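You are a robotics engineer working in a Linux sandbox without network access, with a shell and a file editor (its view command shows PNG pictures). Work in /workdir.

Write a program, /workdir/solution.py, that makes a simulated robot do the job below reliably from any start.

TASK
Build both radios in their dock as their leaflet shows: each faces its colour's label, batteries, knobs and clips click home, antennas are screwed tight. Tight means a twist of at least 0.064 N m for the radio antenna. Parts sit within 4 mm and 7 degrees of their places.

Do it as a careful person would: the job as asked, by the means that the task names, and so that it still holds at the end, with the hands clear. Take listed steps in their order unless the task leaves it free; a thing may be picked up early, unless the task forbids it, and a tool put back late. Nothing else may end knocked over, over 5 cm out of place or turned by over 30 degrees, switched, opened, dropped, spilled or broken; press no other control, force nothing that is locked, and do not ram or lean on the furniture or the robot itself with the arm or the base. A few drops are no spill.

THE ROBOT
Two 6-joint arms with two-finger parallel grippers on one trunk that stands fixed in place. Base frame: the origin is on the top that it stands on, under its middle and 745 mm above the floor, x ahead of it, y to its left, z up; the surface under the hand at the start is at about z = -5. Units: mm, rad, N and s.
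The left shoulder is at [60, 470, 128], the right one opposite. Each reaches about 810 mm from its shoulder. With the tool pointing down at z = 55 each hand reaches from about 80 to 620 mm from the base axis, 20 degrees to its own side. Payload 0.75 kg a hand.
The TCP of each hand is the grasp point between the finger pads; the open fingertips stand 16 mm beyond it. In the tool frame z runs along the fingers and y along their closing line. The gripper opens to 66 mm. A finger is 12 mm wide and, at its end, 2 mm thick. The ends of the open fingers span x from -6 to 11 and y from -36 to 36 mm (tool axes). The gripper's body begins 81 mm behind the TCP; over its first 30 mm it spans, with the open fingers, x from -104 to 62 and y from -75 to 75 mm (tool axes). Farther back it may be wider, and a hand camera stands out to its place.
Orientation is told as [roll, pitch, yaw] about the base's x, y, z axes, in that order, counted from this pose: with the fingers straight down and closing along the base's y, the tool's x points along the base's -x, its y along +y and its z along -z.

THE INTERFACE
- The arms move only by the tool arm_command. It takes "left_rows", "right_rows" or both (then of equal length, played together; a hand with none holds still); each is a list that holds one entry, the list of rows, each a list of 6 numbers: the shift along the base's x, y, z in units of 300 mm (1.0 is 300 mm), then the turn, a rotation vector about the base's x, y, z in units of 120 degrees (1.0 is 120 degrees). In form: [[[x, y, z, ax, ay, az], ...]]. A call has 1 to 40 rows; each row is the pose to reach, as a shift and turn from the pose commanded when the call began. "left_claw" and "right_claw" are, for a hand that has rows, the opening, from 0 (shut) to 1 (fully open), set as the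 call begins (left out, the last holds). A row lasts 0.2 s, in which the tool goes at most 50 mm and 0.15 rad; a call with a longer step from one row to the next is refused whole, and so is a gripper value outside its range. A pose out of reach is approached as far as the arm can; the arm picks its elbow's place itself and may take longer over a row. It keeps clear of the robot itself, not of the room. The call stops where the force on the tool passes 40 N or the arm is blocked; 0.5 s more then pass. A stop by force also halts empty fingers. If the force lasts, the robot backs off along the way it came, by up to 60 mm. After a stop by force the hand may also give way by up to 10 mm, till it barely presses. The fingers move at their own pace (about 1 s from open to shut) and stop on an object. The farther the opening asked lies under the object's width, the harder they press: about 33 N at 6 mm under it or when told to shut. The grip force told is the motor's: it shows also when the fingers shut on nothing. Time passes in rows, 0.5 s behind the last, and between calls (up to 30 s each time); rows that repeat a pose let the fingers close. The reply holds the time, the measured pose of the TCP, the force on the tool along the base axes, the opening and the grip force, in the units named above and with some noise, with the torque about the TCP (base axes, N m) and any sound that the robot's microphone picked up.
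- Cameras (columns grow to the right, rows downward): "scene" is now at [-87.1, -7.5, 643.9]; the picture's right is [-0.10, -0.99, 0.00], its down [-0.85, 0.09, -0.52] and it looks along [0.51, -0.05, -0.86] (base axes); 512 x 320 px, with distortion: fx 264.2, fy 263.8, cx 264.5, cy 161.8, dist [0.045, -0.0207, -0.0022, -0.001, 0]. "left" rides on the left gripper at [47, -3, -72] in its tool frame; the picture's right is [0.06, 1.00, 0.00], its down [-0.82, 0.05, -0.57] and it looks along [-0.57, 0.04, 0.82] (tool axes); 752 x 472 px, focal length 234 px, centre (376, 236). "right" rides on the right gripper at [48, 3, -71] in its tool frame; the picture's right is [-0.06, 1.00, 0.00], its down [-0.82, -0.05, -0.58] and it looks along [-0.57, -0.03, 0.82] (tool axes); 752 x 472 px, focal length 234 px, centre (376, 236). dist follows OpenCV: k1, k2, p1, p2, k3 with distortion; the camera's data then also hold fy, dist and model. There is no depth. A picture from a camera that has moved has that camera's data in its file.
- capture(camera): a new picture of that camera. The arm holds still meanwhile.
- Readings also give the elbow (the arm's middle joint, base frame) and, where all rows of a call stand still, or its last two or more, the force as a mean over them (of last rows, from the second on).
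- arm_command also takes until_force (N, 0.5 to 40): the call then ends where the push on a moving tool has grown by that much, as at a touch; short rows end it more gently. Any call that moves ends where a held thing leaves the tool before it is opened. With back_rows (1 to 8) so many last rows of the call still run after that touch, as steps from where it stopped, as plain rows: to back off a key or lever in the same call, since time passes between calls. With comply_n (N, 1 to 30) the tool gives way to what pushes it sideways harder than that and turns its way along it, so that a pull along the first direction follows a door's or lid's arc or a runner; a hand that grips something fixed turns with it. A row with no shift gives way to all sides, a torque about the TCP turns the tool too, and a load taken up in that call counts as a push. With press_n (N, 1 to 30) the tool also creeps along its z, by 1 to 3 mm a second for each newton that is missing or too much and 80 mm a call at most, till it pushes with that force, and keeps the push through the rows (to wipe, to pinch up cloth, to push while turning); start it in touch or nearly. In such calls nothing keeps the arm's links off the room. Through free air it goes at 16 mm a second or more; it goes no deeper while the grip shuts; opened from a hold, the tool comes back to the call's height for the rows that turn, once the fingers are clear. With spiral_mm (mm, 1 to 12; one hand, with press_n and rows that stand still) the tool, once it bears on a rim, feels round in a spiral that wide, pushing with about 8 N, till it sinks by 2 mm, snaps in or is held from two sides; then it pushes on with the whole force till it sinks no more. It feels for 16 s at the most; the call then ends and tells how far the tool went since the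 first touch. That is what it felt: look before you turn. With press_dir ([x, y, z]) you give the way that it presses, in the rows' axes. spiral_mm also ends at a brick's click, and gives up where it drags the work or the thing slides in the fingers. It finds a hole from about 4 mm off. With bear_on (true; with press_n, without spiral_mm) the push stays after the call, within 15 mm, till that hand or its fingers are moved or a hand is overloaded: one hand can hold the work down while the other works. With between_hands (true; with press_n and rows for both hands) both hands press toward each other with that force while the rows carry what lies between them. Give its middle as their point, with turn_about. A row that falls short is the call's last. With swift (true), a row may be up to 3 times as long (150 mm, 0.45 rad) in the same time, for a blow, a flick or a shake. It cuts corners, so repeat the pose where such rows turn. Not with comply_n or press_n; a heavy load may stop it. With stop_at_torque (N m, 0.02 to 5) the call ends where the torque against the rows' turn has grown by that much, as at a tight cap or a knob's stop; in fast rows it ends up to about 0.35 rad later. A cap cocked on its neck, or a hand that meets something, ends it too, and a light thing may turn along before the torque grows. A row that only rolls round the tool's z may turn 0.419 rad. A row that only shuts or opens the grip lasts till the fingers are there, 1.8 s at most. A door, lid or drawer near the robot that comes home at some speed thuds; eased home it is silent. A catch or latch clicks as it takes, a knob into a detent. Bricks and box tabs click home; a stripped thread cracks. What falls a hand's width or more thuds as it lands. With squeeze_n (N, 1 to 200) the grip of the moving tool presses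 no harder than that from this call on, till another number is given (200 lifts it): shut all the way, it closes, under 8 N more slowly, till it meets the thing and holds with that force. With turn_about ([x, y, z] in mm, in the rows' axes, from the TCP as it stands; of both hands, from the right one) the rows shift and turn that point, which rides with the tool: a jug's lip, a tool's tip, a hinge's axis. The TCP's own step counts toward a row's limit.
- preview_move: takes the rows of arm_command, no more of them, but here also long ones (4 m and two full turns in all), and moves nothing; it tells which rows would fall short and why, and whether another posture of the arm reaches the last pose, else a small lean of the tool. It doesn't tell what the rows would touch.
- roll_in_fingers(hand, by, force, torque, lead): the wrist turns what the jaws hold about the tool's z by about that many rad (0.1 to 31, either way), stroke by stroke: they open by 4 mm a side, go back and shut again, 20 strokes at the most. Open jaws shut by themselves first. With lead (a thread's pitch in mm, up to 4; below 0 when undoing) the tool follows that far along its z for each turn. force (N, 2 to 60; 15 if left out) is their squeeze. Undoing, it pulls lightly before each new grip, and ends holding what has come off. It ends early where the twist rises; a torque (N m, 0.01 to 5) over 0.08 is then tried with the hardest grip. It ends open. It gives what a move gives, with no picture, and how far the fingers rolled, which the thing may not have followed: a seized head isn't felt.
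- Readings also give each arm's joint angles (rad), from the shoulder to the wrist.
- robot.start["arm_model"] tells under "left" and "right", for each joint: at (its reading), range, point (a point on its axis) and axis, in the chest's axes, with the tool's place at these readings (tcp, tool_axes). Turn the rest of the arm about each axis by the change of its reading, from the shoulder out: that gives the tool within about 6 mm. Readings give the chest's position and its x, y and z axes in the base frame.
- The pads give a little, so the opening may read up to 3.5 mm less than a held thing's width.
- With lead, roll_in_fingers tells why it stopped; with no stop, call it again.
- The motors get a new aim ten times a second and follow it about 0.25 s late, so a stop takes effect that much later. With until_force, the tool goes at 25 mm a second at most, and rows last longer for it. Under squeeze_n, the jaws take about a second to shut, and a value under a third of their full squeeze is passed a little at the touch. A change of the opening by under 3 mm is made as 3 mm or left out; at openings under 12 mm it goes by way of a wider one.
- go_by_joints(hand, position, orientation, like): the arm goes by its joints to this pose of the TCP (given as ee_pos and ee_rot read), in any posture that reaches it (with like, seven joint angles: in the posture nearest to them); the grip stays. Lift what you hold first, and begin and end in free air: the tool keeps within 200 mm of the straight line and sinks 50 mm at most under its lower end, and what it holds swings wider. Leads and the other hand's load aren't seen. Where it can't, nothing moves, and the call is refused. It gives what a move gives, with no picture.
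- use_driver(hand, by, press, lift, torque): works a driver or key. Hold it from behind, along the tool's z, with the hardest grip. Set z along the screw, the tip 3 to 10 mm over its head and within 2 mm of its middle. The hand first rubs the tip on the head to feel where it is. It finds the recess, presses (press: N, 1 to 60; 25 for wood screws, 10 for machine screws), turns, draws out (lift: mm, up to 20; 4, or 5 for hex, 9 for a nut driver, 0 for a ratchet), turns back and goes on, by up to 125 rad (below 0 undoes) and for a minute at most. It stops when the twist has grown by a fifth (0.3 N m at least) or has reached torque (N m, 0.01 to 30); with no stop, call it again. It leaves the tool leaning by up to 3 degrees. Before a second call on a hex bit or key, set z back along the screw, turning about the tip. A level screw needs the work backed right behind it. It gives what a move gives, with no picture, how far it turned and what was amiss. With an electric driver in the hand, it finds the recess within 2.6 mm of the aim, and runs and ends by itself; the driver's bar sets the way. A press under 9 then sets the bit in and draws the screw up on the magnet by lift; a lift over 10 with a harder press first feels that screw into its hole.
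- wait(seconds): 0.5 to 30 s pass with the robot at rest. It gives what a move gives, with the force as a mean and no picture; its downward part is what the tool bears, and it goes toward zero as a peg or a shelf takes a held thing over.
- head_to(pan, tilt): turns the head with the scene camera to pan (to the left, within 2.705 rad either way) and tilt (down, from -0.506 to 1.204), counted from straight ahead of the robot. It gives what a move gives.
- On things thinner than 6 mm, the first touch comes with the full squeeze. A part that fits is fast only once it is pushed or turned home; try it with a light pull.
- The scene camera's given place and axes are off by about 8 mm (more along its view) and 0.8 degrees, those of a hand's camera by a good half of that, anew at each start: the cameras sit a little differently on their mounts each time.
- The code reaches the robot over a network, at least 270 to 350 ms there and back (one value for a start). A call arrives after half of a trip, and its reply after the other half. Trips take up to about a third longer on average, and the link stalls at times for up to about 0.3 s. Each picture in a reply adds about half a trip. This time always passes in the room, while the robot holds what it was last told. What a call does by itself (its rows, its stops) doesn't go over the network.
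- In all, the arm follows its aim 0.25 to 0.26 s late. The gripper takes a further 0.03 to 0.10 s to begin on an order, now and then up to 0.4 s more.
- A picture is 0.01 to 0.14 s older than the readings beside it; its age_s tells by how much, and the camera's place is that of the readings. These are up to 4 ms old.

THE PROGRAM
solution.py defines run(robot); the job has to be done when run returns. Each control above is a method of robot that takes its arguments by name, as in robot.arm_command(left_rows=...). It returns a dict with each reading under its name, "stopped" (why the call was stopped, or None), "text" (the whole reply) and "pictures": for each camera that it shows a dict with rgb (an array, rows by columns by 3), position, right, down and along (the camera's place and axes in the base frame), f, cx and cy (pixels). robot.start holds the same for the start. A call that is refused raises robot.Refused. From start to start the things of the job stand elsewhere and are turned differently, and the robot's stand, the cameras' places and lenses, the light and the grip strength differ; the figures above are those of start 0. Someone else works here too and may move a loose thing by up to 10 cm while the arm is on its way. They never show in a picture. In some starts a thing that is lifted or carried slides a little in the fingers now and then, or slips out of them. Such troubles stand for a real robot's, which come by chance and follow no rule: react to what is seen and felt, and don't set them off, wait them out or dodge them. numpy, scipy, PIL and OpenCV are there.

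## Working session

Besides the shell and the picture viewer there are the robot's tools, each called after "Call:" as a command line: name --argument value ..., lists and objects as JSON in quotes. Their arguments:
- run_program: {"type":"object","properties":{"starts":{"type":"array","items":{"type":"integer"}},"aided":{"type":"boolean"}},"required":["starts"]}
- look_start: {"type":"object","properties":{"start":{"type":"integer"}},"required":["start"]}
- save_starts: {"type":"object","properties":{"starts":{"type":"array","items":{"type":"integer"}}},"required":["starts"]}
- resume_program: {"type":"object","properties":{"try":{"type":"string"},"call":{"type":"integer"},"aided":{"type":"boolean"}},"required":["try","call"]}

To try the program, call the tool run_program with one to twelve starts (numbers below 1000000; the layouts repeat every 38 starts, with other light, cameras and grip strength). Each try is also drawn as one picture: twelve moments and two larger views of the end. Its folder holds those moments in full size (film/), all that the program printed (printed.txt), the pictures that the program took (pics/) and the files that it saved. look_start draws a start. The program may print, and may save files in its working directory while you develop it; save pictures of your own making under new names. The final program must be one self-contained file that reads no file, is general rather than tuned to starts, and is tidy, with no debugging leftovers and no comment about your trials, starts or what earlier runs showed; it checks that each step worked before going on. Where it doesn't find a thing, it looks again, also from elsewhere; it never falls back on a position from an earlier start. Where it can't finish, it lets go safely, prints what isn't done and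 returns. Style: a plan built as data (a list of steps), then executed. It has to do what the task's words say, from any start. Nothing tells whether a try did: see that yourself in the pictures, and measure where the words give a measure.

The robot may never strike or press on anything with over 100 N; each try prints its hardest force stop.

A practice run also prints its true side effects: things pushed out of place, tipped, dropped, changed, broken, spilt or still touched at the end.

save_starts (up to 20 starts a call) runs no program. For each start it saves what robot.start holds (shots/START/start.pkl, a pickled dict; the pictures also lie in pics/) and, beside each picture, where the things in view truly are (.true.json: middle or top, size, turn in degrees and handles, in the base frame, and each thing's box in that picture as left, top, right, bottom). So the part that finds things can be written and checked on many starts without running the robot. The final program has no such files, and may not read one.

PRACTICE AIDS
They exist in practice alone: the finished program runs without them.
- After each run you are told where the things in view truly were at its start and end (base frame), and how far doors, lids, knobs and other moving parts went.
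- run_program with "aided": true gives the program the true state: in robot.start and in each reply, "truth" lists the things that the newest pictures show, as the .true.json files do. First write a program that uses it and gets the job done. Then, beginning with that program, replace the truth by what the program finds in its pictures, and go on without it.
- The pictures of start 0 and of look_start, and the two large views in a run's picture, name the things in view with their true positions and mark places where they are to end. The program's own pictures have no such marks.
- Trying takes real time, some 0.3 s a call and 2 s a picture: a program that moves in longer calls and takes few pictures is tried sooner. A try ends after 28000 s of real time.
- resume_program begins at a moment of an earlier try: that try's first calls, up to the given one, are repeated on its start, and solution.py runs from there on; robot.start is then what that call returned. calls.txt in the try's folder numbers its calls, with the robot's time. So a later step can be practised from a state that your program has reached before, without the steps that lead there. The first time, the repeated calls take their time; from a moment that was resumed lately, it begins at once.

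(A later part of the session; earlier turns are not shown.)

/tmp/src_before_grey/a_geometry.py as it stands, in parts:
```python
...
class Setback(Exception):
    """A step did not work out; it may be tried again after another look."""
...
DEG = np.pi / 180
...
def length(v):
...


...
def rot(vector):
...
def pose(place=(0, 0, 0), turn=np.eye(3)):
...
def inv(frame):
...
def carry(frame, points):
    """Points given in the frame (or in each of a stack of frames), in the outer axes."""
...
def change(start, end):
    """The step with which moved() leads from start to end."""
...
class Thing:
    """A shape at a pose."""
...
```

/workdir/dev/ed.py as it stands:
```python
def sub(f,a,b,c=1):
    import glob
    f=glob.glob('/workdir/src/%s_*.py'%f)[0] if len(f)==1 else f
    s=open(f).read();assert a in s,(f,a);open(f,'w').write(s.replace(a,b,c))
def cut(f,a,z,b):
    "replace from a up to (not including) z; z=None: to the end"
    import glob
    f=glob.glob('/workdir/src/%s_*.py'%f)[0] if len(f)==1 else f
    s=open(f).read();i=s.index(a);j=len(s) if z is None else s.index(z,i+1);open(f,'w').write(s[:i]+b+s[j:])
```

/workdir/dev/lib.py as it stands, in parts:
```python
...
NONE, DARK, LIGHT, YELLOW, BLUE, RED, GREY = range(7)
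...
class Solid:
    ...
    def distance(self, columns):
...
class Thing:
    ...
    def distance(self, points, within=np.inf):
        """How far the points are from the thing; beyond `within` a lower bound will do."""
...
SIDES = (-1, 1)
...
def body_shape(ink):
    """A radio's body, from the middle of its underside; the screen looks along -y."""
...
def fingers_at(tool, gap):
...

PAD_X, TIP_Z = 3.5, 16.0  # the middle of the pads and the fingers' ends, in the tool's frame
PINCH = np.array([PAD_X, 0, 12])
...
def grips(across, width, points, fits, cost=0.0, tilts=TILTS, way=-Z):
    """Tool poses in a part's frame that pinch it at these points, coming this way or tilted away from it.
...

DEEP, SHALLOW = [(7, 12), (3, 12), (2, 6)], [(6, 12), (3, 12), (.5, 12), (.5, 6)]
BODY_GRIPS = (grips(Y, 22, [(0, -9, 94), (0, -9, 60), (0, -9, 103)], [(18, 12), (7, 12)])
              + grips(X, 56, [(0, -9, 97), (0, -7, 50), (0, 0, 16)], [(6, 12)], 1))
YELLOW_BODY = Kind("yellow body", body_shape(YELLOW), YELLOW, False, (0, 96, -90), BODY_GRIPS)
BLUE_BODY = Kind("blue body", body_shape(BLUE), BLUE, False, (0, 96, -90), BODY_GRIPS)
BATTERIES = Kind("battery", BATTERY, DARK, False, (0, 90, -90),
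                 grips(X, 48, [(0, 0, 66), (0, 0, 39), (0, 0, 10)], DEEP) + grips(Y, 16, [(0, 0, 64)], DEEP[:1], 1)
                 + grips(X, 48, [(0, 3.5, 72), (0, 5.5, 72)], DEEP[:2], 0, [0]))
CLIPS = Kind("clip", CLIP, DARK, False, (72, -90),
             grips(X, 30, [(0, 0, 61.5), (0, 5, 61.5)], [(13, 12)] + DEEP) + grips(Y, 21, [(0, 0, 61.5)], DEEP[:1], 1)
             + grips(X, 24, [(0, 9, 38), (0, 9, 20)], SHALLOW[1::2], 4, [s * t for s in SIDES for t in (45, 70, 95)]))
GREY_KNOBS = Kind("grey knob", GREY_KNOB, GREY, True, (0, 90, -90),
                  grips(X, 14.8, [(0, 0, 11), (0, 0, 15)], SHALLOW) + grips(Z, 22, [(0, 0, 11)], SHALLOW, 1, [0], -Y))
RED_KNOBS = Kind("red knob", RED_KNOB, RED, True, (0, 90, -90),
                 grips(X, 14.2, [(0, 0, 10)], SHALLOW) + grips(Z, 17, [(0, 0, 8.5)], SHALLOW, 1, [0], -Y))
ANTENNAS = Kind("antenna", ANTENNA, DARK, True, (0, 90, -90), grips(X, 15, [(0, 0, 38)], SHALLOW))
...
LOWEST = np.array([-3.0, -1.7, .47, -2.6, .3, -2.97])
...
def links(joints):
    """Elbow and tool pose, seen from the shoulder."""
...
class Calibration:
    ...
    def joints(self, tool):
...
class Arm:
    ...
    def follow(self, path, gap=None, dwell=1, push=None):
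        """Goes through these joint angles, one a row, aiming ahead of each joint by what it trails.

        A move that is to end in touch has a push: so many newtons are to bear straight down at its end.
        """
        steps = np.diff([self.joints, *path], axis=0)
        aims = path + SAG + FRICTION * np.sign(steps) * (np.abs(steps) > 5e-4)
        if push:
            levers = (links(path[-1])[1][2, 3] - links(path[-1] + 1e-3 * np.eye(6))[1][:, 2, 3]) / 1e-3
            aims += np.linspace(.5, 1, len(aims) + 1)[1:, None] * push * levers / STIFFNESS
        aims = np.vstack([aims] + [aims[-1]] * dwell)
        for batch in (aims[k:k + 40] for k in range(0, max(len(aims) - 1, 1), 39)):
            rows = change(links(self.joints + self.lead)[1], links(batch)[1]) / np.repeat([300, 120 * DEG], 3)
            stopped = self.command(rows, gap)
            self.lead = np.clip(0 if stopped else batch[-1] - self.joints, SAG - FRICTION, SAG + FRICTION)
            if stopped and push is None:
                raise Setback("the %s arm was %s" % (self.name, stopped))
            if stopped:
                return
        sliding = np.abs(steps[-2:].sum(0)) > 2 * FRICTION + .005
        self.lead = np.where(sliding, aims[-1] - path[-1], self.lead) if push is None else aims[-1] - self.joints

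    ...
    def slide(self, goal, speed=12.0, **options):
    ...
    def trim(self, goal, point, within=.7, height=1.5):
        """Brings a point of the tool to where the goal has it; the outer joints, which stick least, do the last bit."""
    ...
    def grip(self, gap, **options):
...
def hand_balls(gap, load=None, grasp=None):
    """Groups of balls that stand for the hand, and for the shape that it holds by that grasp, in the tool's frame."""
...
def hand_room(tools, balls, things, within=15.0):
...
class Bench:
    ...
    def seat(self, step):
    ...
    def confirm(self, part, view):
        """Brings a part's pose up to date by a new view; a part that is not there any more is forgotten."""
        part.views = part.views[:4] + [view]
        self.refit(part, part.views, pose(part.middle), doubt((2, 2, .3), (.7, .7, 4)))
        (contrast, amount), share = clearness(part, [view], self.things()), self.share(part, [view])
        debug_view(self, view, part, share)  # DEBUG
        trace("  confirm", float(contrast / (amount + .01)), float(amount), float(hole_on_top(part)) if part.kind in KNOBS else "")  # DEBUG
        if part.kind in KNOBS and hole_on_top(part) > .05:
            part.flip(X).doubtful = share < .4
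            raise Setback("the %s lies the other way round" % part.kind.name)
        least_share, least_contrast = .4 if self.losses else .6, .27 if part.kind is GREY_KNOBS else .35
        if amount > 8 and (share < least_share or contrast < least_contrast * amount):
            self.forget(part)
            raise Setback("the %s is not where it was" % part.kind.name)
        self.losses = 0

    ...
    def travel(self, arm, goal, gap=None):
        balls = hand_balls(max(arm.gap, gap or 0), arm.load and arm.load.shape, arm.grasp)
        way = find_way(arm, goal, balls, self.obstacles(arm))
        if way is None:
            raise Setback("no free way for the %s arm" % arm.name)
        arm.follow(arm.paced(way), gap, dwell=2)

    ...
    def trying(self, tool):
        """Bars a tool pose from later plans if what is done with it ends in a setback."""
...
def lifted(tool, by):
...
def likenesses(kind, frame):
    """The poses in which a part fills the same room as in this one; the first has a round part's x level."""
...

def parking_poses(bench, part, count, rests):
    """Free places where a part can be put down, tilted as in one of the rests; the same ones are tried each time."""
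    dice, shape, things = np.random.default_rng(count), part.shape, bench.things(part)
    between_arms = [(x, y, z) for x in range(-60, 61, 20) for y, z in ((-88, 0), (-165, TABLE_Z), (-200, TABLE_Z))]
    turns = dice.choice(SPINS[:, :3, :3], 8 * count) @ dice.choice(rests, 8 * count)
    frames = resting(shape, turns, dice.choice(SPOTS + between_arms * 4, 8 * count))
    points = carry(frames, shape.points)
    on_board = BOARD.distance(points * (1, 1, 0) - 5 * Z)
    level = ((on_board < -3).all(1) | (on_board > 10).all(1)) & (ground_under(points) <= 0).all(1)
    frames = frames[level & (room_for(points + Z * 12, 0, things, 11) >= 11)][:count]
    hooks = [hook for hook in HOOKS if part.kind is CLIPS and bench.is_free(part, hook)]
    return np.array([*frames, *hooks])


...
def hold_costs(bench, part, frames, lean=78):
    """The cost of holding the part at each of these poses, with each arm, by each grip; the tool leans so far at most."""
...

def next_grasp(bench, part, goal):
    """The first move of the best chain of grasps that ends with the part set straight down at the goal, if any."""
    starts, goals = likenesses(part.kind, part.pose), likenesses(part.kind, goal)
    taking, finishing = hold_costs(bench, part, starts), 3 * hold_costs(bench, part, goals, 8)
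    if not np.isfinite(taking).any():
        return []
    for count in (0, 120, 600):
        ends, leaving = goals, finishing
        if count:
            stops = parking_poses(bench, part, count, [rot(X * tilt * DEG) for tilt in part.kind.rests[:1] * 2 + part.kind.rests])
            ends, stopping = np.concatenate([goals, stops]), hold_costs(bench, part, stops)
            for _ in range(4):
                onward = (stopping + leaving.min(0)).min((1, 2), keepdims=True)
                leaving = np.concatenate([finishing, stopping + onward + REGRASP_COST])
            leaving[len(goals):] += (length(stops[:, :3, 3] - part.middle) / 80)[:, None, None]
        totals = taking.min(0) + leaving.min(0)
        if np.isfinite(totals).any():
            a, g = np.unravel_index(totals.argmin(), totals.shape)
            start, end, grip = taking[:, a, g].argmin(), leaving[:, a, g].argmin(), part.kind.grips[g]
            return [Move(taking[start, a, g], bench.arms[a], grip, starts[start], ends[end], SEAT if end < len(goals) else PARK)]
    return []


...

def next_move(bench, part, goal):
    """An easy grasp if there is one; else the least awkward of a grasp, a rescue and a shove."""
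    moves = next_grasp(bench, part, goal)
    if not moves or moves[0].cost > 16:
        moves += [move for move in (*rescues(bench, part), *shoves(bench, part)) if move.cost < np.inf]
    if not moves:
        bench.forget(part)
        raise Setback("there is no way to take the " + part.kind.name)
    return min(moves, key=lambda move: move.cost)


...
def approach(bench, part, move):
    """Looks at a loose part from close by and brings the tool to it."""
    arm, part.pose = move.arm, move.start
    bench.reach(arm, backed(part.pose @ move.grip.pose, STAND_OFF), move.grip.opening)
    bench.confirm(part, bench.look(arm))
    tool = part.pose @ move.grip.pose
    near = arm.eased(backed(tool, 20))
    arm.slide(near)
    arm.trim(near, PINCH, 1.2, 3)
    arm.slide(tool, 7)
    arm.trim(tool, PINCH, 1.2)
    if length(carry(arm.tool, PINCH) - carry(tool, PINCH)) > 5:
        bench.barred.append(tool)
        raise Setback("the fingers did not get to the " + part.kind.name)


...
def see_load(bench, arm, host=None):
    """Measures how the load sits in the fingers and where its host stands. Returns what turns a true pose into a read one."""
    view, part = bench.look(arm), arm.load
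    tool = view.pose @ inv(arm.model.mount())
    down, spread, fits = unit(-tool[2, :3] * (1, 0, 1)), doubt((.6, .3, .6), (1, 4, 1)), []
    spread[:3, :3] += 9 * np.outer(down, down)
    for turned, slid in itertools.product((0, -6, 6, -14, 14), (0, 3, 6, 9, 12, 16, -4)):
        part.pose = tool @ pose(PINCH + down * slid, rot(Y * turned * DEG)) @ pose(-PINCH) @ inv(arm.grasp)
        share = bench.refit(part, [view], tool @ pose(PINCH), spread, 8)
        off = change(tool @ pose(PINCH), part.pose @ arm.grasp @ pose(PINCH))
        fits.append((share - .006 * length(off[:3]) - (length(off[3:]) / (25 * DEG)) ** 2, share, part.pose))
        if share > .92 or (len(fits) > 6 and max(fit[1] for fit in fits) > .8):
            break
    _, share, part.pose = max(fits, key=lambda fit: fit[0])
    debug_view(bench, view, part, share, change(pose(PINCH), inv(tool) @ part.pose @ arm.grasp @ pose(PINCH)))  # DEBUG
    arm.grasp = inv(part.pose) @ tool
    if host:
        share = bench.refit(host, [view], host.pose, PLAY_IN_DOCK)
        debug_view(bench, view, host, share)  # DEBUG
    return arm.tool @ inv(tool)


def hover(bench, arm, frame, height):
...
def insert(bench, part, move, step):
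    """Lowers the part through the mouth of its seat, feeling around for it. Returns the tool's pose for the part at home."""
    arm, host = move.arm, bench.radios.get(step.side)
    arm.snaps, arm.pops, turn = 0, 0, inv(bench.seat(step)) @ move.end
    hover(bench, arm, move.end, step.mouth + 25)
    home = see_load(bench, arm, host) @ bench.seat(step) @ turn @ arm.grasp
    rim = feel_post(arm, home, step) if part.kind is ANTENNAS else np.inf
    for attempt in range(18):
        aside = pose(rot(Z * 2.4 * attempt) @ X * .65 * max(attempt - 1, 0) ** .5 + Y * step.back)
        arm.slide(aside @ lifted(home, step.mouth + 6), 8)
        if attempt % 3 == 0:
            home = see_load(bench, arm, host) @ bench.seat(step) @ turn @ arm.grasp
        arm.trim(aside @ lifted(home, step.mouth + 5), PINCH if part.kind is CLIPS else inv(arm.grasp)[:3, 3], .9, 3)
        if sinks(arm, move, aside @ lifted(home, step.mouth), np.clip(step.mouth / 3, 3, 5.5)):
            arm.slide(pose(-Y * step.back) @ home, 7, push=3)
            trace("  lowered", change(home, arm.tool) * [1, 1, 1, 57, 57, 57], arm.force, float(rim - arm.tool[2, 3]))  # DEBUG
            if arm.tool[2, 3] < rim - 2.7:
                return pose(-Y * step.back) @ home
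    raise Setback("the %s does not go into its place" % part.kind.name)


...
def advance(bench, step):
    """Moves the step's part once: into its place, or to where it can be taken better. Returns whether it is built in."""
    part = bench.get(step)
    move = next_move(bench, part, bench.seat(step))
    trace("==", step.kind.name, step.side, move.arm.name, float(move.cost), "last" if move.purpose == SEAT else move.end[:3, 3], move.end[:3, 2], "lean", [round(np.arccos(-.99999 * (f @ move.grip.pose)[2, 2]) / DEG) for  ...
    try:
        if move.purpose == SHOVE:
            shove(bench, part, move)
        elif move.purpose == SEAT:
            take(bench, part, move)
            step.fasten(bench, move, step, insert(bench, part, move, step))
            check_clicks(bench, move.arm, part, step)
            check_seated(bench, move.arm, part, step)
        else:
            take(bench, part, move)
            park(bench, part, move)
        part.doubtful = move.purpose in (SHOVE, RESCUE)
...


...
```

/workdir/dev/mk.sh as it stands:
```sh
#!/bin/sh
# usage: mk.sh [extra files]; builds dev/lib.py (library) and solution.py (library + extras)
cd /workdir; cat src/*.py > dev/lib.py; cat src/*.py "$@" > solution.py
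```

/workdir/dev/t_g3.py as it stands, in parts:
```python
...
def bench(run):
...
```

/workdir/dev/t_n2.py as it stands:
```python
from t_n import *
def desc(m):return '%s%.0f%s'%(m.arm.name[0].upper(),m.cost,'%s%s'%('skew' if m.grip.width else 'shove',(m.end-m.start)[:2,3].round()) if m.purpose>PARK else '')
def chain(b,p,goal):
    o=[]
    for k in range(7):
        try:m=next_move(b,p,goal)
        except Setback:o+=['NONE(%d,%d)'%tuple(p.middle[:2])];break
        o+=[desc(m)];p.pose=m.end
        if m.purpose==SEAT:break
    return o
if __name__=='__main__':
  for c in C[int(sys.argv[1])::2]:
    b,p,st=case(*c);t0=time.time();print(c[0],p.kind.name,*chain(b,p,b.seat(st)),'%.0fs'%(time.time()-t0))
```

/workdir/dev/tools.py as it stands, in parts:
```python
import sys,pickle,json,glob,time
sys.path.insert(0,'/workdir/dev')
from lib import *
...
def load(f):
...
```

```bash
cd /workdir/dev; cat > /tmp/e.py <<'EOF'
import sys;sys.path.insert(0,'/workdir/dev')
from ed import *
sub('d','''        aims = np.vstack([aims] + [aims[-1]] * dwell)
''','''        jump = change(links(self.joints + self.lead)[1], links(aims[0])[1])
        ramp = np.linspace(self.joints + self.lead, aims[0], int(max(length(jump[:3]) / 47, length(jump[3:]) / .14)) + 2)
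        aims = np.vstack([ramp[1:-1], aims] + [aims[-1]] * dwell)
''')
sub('g','part.views = part.views[:4] + [view]','part.views = [view] + part.views[:4]')
sub('g','''        balls = hand_balls(max(arm.gap, gap or 0), arm.load and arm.load.shape, arm.grasp)
''','''        balls = hand_balls(max(arm.gap, gap or 0), arm.load and arm.load.shape, arm.grasp)
        if arm.load:
            balls.append(balls[-1] + (0, 0, SLIP, 0))
''')
sub('g','''SLOTS =''','''SLIP = 12  # how far a load may slide out of the fingers on its way
SLOTS =''')
sub('h','''def next_grasp(bench, part, goal):
    """The first move of the best chain of grasps that ends with the part set straight down at the goal, if any."""
    starts, goals = likenesses(part.kind, part.pose), likenesses(part.kind, goal)
    taking, finishing = hold_costs(bench, part, starts), 3 * hold_costs(bench, part, goals, 8)
    if not np.isfinite(taking).any():
        return []
''','''def next_grasp(bench, part, step):
    """The first move of the best chain of grasps that ends with the part set straight down into its seat, if any."""
    starts, goals = likenesses(part.kind, part.pose), likenesses(part.kind, bench.seat(step))
    taking, finishing = hold_costs(bench, part, starts), 3 * hold_costs(bench, part, goals, 8)
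    if not np.isfinite(taking).any():
        return []
    over_mouth = lifted(goals, step.mouth + 8)[:, None] @ [grip.pose for grip in part.kind.grips]
    for k, arm in enumerate(bench.arms):
        finishing[:, k] += 400 * np.maximum(LOWEST[2] + .08 - arm.model.joints(over_mouth)[..., 2], 0)
    rests = [rot(X * tilt * DEG) for tilt in part.kind.rests[:1] * 2 + part.kind.rests]
    if abs(part.pose[2, 0]) > .98 and not part.kind.round:
        rests.append(part.pose[:3, :3])
''')
sub('h','''parking_poses(bench, part, count, [rot(X * tilt * DEG) for tilt in part.kind.rests[:1] * 2 + part.kind.rests])''','parking_poses(bench, part, count, rests)')
sub('h','def next_move(bench, part, goal):','def next_move(bench, part, step):')
sub('h','moves = next_grasp(bench, part, goal)','moves = next_grasp(bench, part, step)')
sub('j','next_move(bench, part, bench.seat(step))','next_move(bench, part, step)')
sub('i','''    arm.slide(near)
    arm.trim(near, PINCH, 1.2, 3)
    arm.slide(tool, 7)
    arm.trim(tool, PINCH, 1.2)
    if length(carry(arm.tool, PINCH) - carry(tool, PINCH)) > 5:
        bench.barred.append(tool)
        raise Setback("the fingers did not get to the " + part.kind.name)
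''','''    with bench.trying(tool):
        arm.slide(near)
        arm.trim(near, PINCH, 1.2, 3)
        arm.slide(tool, 7)
        arm.trim(tool, PINCH, 1.2)
        if length(carry(arm.tool, PINCH) - carry(tool, PINCH)) > 5:
            raise Setback("the fingers did not get to the " + part.kind.name)
''')
sub('i','''    arm.grasp = inv(part.pose) @ tool
''','''    if share < .35:
        raise Setback("the %s has turned in the fingers" % part.kind.name)
    arm.grasp = inv(part.pose) @ tool
''')
sub('i','hover(bench, arm, move.end, step.mouth + 25)','hover(bench, arm, move.end, step.mouth + (25 if host else 40))')
EOF
python /tmp/e.py; sh mk.sh; cat ../src/a_geometry.py | sed -n 95,203p; cat > t_self.py <<'EOF'
from tools import *
from collections import Counter
for kind in (YELLOW_BODY,BATTERIES,CLIPS,GREY_KNOBS,RED_KNOBS,ANTENNAS):
    C=Counter();t=time.time()
    for g in kind.grips:
        r=min(hand_room(np.array([pose(Z*200)@g.pose]),hand_balls(gap),[Thing(kind.shape,pose(Z*200))])[0] for gap in (g.width+2,g.opening))
        if r<0:C[(g.width,tuple(np.round(carry(g.pose,(PAD_X,0,16)))),tuple(np.round(g.pose[:3,2],1)),round(r,1))]+=1
    print(kind.name,len(kind.grips),sum(C.values()),time.time()-t)
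    for k in list(C)[:40:3]:print('   ',k[0],np.array(k[1]),np.array(k[2]),k[3])
EOF
python t_self.py
```

```text
                 [1, -.5, -.5], [.33, .34, .33]], np.float32)


class Solid:
    """A convex piece: the hull of some corners, grown by a rounding."""

    def __init__(self, corners, ink=NONE, rounding=0.0, spacing=2.5):
        self.corners, self.ink, self.rounding, self.spacing = np.array(corners, float), ink, rounding, spacing
        hull = ConvexHull(self.corners)
        planes = hull.equations[np.unique(hull.equations.round(3) + 0.0, axis=0, return_index=True)[1]]
        self.normals, self.offsets = planes[:, :3], planes[:, 3] - rounding
        edges = {}
        for i, near in enumerate(hull.neighbors):
            for j in near:
                one, other = hull.equations[i, :3], hull.equations[j, :3]
                if i < j and one @ other < 0.9999:
                    edges[tuple(sorted(set(hull.simplices[i]) & set(hull.simplices[j])))] = one, other
        samples = []
        for (i, j), (one, other) in sorted(edges.items()):
            a, run = self.corners[i], self.corners[j] - self.corners[i]
            count = int(length(run) / spacing + 0.73)
            samples += [(a + run * (k + .5) / count, run / count, one, other) for k in range(count)]
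        self.samples = np.array(samples).reshape(-1, 4, 3)

    def distance(self, columns):
        return (self.normals @ columns + self.offsets[:, None]).max(0)

    def entry(self, eye, points):
        """At what share of the way from the eye to each point the piece begins (inf: missed)."""
        slope, height = (points - eye) @ self.normals.T, self.normals @ eye + self.offsets
        cut = -height / np.where(np.abs(slope) < 1e-9, 1e-9, slope)
        near, far = np.where(slope < 0, cut, 0).max(1), np.where(slope >= 0, cut, np.inf).min(1)
        return np.where(near < far, near, np.inf)

    def outline(self, eye):
        """Points of the outline as seen from the eye, the way out of it at each, and the angle that each spans."""
        point, run, one, other = self.samples.transpose(1, 0, 2)
        ray = point - eye
        rim = ((ray * one).sum(1) + self.rounding) * ((ray * other).sum(1) + self.rounding) < 0
        across = np.cross(run[rim], ray[rim])
        out = unit(across) * np.sign((across * (one + other)[rim]).sum(1))[:, None]
        return point[rim] + self.rounding * out, out, length(across) / length(ray[rim]) ** 2


def box(x, y, z, ink=NONE, rounding=0.0, spacing=2.5):
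    spans = [(min(span) + rounding, max(span) - rounding) for span in (x, y, z)]
    return Solid(list(itertools.product(*spans)), ink, rounding, spacing)


def lathe(x, y, rings, ink=NONE, rounding=0.0, spacing=2.0, sides=20):
    """An upright round piece; rings are (height, radius)."""
    angles = (np.arange(sides) + .5) * 2 * np.pi / sides
    low, high = rings[0][0] + rounding, rings[-1][0] - rounding
    return Solid([(x + (r - rounding) * np.cos(a), y + (r - rounding) * np.sin(a), np.clip(z, low, high))
                  for z, r in rings for a in angles], ink, rounding, spacing)


class Shape:
    """Solids that form one rigid thing, with points spread over its edges."""

    def __init__(self, *solids):
        self.solids = solids
        rims = np.vstack([s.samples[:, 0] + s.rounding * unit(s.samples[:, 2] + s.samples[:, 3]) for s in solids])
        self.points = rims[np.unique(np.round(rims / 4.5), axis=0, return_index=True)[1]]
        self.low = np.min([s.corners.min(0) - s.rounding for s in solids], 0)
        self.high = np.max([s.corners.max(0) + s.rounding for s in solids], 0)
        self.middle, self.radius = (self.low + self.high) / 2, length(self.high - self.low) / 2

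    def joined(self, other, place):
        return Shape(*self.solids, *[Solid(s.corners + place, s.ink, s.rounding, s.spacing) for s in other.solids])


class Thing:
    """A shape at a pose."""

    def __init__(self, shape, frame=np.eye(4)):
        self.shape, self.pose = shape, frame

    @property
    def middle(self):
        return carry(self.pose, self.shape.middle)

    def distance(self, points, within=np.inf):
        """How far the points are from the thing; beyond `within` a lower bound will do."""
        back, half = inv(self.pose), (self.shape.high - self.shape.low)[:, None] / 2
        local = back[:3, :3] @ np.reshape(points, (-1, 3)).T + back[:3, 3:]
        bound = np.sqrt((np.maximum(np.abs(local - self.shape.middle[:, None]) - half, 0) ** 2).sum(0))
        near = np.flatnonzero(bound <= within)
        exact = np.min([solid.distance(local[:, near]) for solid in self.shape.solids], 0)
        bound[near] = np.where(bound[near] > 0, np.maximum(exact, bound[near]), exact)
        return bound.reshape(np.shape(points)[:-1])

    def meets(self, eye, points):
        """For each solid: which rays from the eye through the points pass near, its ink and its entry on them."""
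        ray, centre = unit(points - eye), self.middle - eye
        near = np.flatnonzero(centre @ centre - np.maximum(ray @ centre, 0) ** 2 < self.shape.radius ** 2)
        if len(near):
            back = inv(self.pose)
            eye, local = carry(back, eye), carry(back, points[near])
            for solid in self.shape.solids:
                yield near, solid.ink, solid.entry(eye, local)


def in_sight(eye, point, things):
    return all(entry[0] > 1 for thing in things for _, _, entry in thing.meets(eye, point[None]))


def trace(*what):  # DEBUG
    print(*["(" + " ".join("%g" % (round(x, 1) + 0) for x in w) + ")" if isinstance(w, np.ndarray) else round(w, 2) if isinstance(w, float) else w for w in what], file=open("trace.txt", "a"))  # DEBUG
yellow body 468 175 0.3579418659210205
    22 [ -0.  -9. 112.] [-0.  0.  1.] -31.0
    22 [18. -9. 94.] [ 1.  0. -0.] -1.0
    22 [ 7. -9. 96.] [1.  0.  0.3] -1.4
    22 [ 13.  -9. 107.] [0.7 0.  0.7] -7.3
    22 [ 5. -9. 99.] [0.7 0.  0.7] -13.4
    22 [  3.  -9. 100.] [0.5 0.  0.9] -19.8
    22 [-18.  -9.  94.] [-1.  0. -0.] -1.0
    22 [-7. -9. 96.] [-1.   0.   0.3] -0.9
    22 [-13.  -9. 107.] [-0.7  0.   0.7] -21.2
    22 [-5. -9. 99.] [-0.7  0.   0.7] -1.1
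    22 [ -4.  -9. 100.] [-0.5  0.   0.9] -17.0
    22 [-0. -9. 67.] [-0.  0.  1.] -11.0
    22 [ 9. -9. 44.] [ 0.5  0.  -0.9] -1.4
    22 [ 4. -9. 54.] [ 0.6  0.  -0.8] -0.0
battery 528 24 0.25826048851013184
    48 [ 0.  0. 46.] [0. 0. 1.] -5.0
    48 [ 0.  0. 17.] [0. 0. 1.] -34.0
    48 [ 0. -3. 16.] [ 0.  -0.5  0.9] -7.1
    48 [ 0. -2. 13.] [ 0.  -0.5  0.9] -7.0
    48 [ 0.  4. 16.] [0.  0.5 0.9] -3.6
    48 [ 0.  2. 13.] [0.  0.5 0.9] -10.5
clip 516 8 0.24781394004821777
    24 [ 0.  7. 36.] [ 0.  -0.7 -0.7] -0.8
    24 [ 0.  9. 38.] [ 0.   0.7 -0.7] -0.8
    24 [ 0.  9. 38.] [ 0.   0.9 -0.3] -0.2
grey knob 424 46 0.20295166969299316
    14.8 [ 0.  0. 17.] [0. 0. 1.] -34.0
    14.8 [ 0. -3. 16.] [ 0.  -0.5  0.9] -6.9
    14.8 [ 0. -2. 14.] [ 0.  -0.5  0.9] -6.0
    14.8 [ 0.  3. 16.] [0.  0.5 0.9] -3.4
    14.8 [ 0.  2. 14.] [0.  0.5 0.9] -9.5
    14.8 [ 0.  0. 21.] [0. 0. 1.] -30.0
    14.8 [ 0. -3. 20.] [ 0.  -0.5  0.9] -2.9
    14.8 [ 0. -0. 15.] [ 0.  -0.5  0.9] -7.7
    14.8 [ 0.  2. 18.] [0.  0.5 0.9] -2.0
    14.8 [ 0.  0. 15.] [0.  0.5 0.9] -7.7
red knob 216 24 0.08908557891845703
    14.2 [ 0.  0. 16.] [0. 0. 1.] -35.0
    14.2 [ 0. -3. 15.] [ 0.  -0.5  0.9] -7.9
    14.2 [ 0. -2. 13.] [ 0.  -0.5  0.9] -7.0
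    14.2 [ 0.  3. 15.] [0.  0.5 0.9] -4.4
    14.2 [ 0.  2. 13.] [0.  0.5 0.9] -10.5
antenna 208 8 0.1063392162322998
    15 [ 0.  0. 44.] [0. 0. 1.] -7.0
```

```bash
cd /workdir/dev; cat > /tmp/e.py <<'EOF'
import sys;sys.path.insert(0,'/workdir/dev')
from ed import *
sub('b','''DEEP, SHALLOW =''','''def unhindered(shape, holds):
    """The grips whose fingers do not run into the part itself."""
    return [grip for grip in holds if all(Thing(shape).distance(carry(finger.pose, finger.shape.points)).min() > 2
                                          for finger in fingers_at(grip.pose, grip.width + 6))]


DEEP, SHALLOW =''')
cut('b','BODY_GRIPS =','YELLOW_BODY =','''BODY_GRIPS = unhindered(body_shape(NONE), [
    *grips(Y, 22, [(0, -9, 94), (0, -9, 60), (0, -9, 103)], [(18, 12), (7, 12)]),
    *grips(X, 56, [(0, -9, 97), (0, -7, 50), (0, 0, 16)], [(6, 12)], 1),
    *[grip for s in SIDES for grip in grips(Y, 22, [(s * 18, -9, 97)], [(7, 12)], 1, [s * tilt for tilt in (45, 60, 75, 90)])]])
''')
EOF
python /tmp/e.py; sh mk.sh; sed -i 's/Z\*200/Z*600/g' t_self.py; python t_self.py; cat t_way.py both.sh; python - <<'EOF'
from tools import *
print(sorted({(tuple(np.round(carry(g.pose,(PAD_X,0,16)))[[0,2]].astype(int).tolist()),int(round(np.degrees(np.arctan2(-g.pose[0,2],-g.pose[2,2]))))) for g in BODY_GRIPS if g.width==22 and g.pose[0,2]<=0}))
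EOF
```

```text
yellow body 300 25 0.24453401565551758
    22 [17. -9. 89.] [ 1.   0.  -0.3] -0.4
    22 [-7. -9. 96.] [-1.   0.   0.3] -1.4
    56 [  0.  -9. 103.] [0. 0. 1.] -22.0
    56 [  0. -12. 102.] [ 0.  -0.5  0.9] -17.5
    56 [ 0.  0. 10.] [ 0.  0. -1.] -19.0
    56 [ 0. -3. 11.] [ 0.  -0.5 -0.9] -11.6
    56 [ 0.  3. 11.] [ 0.   0.5 -0.9] -14.6
    56 [ 0.  4. 11.] [ 0.   0.6 -0.8] -13.7
battery 528 0 0.27494120597839355
clip 516 8 0.2556273937225342
    24 [ 0.  7. 36.] [ 0.  -0.7 -0.7] -0.8
    24 [ 0.  9. 38.] [ 0.   0.7 -0.7] -0.8
    24 [ 0.  9. 38.] [ 0.   0.9 -0.3] -0.2
grey knob 424 0 0.22073149681091309
red knob 216 0 0.09214043617248535
antenna 208 0 0.10418581962585449
from t_n2 import *
def follow(a,path,gap=None,**k):
    a.joints=np.array(path[-1]);a.gap=a.gap if gap is None else gap
Arm.follow=follow
FAIL=[]
_fw=lib.find_way
def fw(arm,goal,balls,things):
    w=_fw(arm,goal,balls,things)
    if w is None:
        n=len(glob.glob('/tmp/fw_%s_*'%sys.argv[1]));dump((arm,goal,balls,things),'/tmp/fw_%s_%d.pkl'%(sys.argv[1],n))
    return w
lib.find_way=fw
def chain(b,p,st):
    o=[];goal=b.seat(st)
    for k in range(9):
        try:m=next_move(b,p,goal)
        except Setback:o+=['NONE(%d,%d)'%tuple(p.middle[:2])];break
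        o+=[desc(m)];a=m.arm;p.pose=m.start;ph='reach'
        try:
            b.reach(a,backed(m.start@m.grip.pose,STAND_OFF),m.grip.opening)
            if m.purpose!=SHOVE:
                a.joints=a.model.joints(a.eased(lifted(m.start@m.grip.pose,LIFT)));a.gap=m.grip.width;a.load,a.grasp=p,m.grip.pose;ph='carry'
                hover(b,a,m.end,st.mouth+25 if m.purpose==SEAT else 35)
        except Setback as e:
            o+=['[%s!]'%ph];a.load=None;continue
        a.load=None;a.gap=m.grip.opening;a.joints=a.model.joints(a.eased(backed(m.end@m.grip.pose,STAND_OFF)))
        p.pose=m.end
        if m.purpose==SEAT:break
    return o
if __name__=='__main__':
  import os
  for s in list(map(int,os.environ['S'].split()) if 'S' in os.environ else range(38))[int(sys.argv[1])::2]:
    b=true_bench(s);t0=time.time();o=[]
    for st in PLAN:
        c=[p for p in b.loose() if p.kind is st.kind]
        if not c:o.append(st.kind.name[:2]+'?');continue
        p=max(c,key=lambda p:p.middle[0]*st.side);o.append(st.kind.name[:2]+':'+''.join(chain(b,p,st)))
        if st.side in b.radios:b.parts.remove(p);h=b.radios[st.side];h.shape=h.shape.joined(p.shape,st.seat)
        else:p.pose=b.seat(st);b.radios[st.side]=p
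    print(s,' '.join(x for x in o if os.environ.get('ALL') or any(k in x for k in('!','NONE','sh','sk'))),'%ds'%(time.time()-t0),flush=True)
#!/bin/sh
cd /workdir; cat src/*.py > dev/lib.py; cd dev; export OMP_NUM_THREADS=1; (python $1 0 > /tmp/a1 2>&1 & python $1 1 > /tmp/a2 2>&1; wait); cat /tmp/a1 /tmp/a2
[((-17, 89), 75), ((-17, 98), 75), ((-16, 85), 60), ((-16, 94), 60), ((-14, 83), 52), ((-14, 92), 52), ((-13, 81), 45), ((-13, 90), 45), ((-11, 46), 38), ((-11, 80), 38), ((-11, 89), 38), ((-9, 78), 30), ((-9, 87), 30), ((-7, 92), 75), ((-7, 96), 105), ((-7, 101), 75), ((-7, 103), 90), ((-7, 105), 105), ((-6, 90), 52), ((-6, 90), 60), ((-6, 99), 52), ((-6, 99), 60), ((-6, 100), 60), ((-5, 77), 15), ((-5, 86), 15), ((-5, 89), 45), ((-5, 98), 45), ((-4, 88), 30), ((-4, 88), 38), ((-4, 97), 30), ((-4, 97), 38), ((-3, 88), 30), ((-3, 97), 30), ((-2, 53), 15), ((-2, 87), 15), ((-2, 96), 15), ((0, 42), 0), ((0, 53), 0), ((0, 76), 0), ((0, 85), 0), ((0, 87), 0), ((0, 96), 0), ((11, 95), 75), ((11, 97), 90), ((12, 93), 60), ((12, 94), 60), ((13, 92), 45)]
```

```bash
cd /workdir/dev; cat > /tmp/e.py <<'EOF'
import sys;sys.path.insert(0,'/workdir/dev')
from ed import *
cut('b','def unhindered','DEEP, SHALLOW =','''def unhindered(shape, holds):
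    """The grips by which the hand does not run into the part itself."""
    def clear(grip):
        fingers = np.vstack([carry(finger.pose, finger.shape.points) for finger in fingers_at(grip.pose, grip.width + 6)])
        return Thing(shape).distance(fingers).min() > 2 and carry(inv(grip.pose), shape.points)[:, 2].min() > PALM_Z

    return list(filter(clear, holds))


''')
sub('b','''PAD_X, TIP_Z = 3.5, 16.0  # the middle of the pads and the fingers' ends, in the tool's frame''','''PAD_X, TIP_Z, PALM_Z = 3.5, 16.0, -65.0  # the middle of the pads, the fingers' ends and roots, in the tool's frame''')
sub('/workdir/dev/t_way.py','next_move(b,p,goal)','next_move(b,p,st)')
sub('/workdir/dev/t_way.py','st.mouth+25 if','st.mouth+(25 if st.side in b.radios else 40) if')
EOF
python /tmp/e.py; sh mk.sh; python t_self.py | head -4; timeout 570 sh both.sh t_way.py
```

```text
yellow body 276 6 0.20821857452392578
    22 [17. -9. 89.] [ 1.   0.  -0.3] -0.4
    22 [-7. -9. 96.] [-1.   0.   0.3] -1.4
battery 528 0 0.2569236755371094
0  25s
2  19s
4  17s
6  25s
8  23s
10  23s
12  20s
14  29s
16 ba:L17shove[-90.   0.]L5L4L2 cl:L12shove[31. 11.]L3L5 26s
18 re:L29skew[199.  86.]L6L2 24s
20 ba:R15shove[58.  0.]R4R4R2 22s
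22  19s
24  23s
26 ba:R19shove[-58.   0.]L4L2 cl:L18skew[39. 12.]L3L5 31s
28  21s
30  25s
32  20s
34 ba:L21skew[-79. -28.]L4R3 26s
36 cl:R40shove[-6. 32.]R6R3R5 31s
1  25s
3  22s
5  22s
7  24s
9  18s
11  24s
13 ba:R24shove[25. 21.]R4R4R2 re:R9skew[-60.  58.]R3R6R2 32s
15  33s
17 ba:R16shove[-44. -37.]R5R2 25s
19  19s
21  17s
23  27s
25  25s
27  17s
29 ba:R31skew[124.  50.]R4R2 20s
31  17s
33  20s
35  23s
37  28s
```

```bash
cd /workdir; rm -f runs/033_*/state*.pkl; sh dev/mk.sh dev/x_aid.py dev/x1.py
```

```text
(no output)
```

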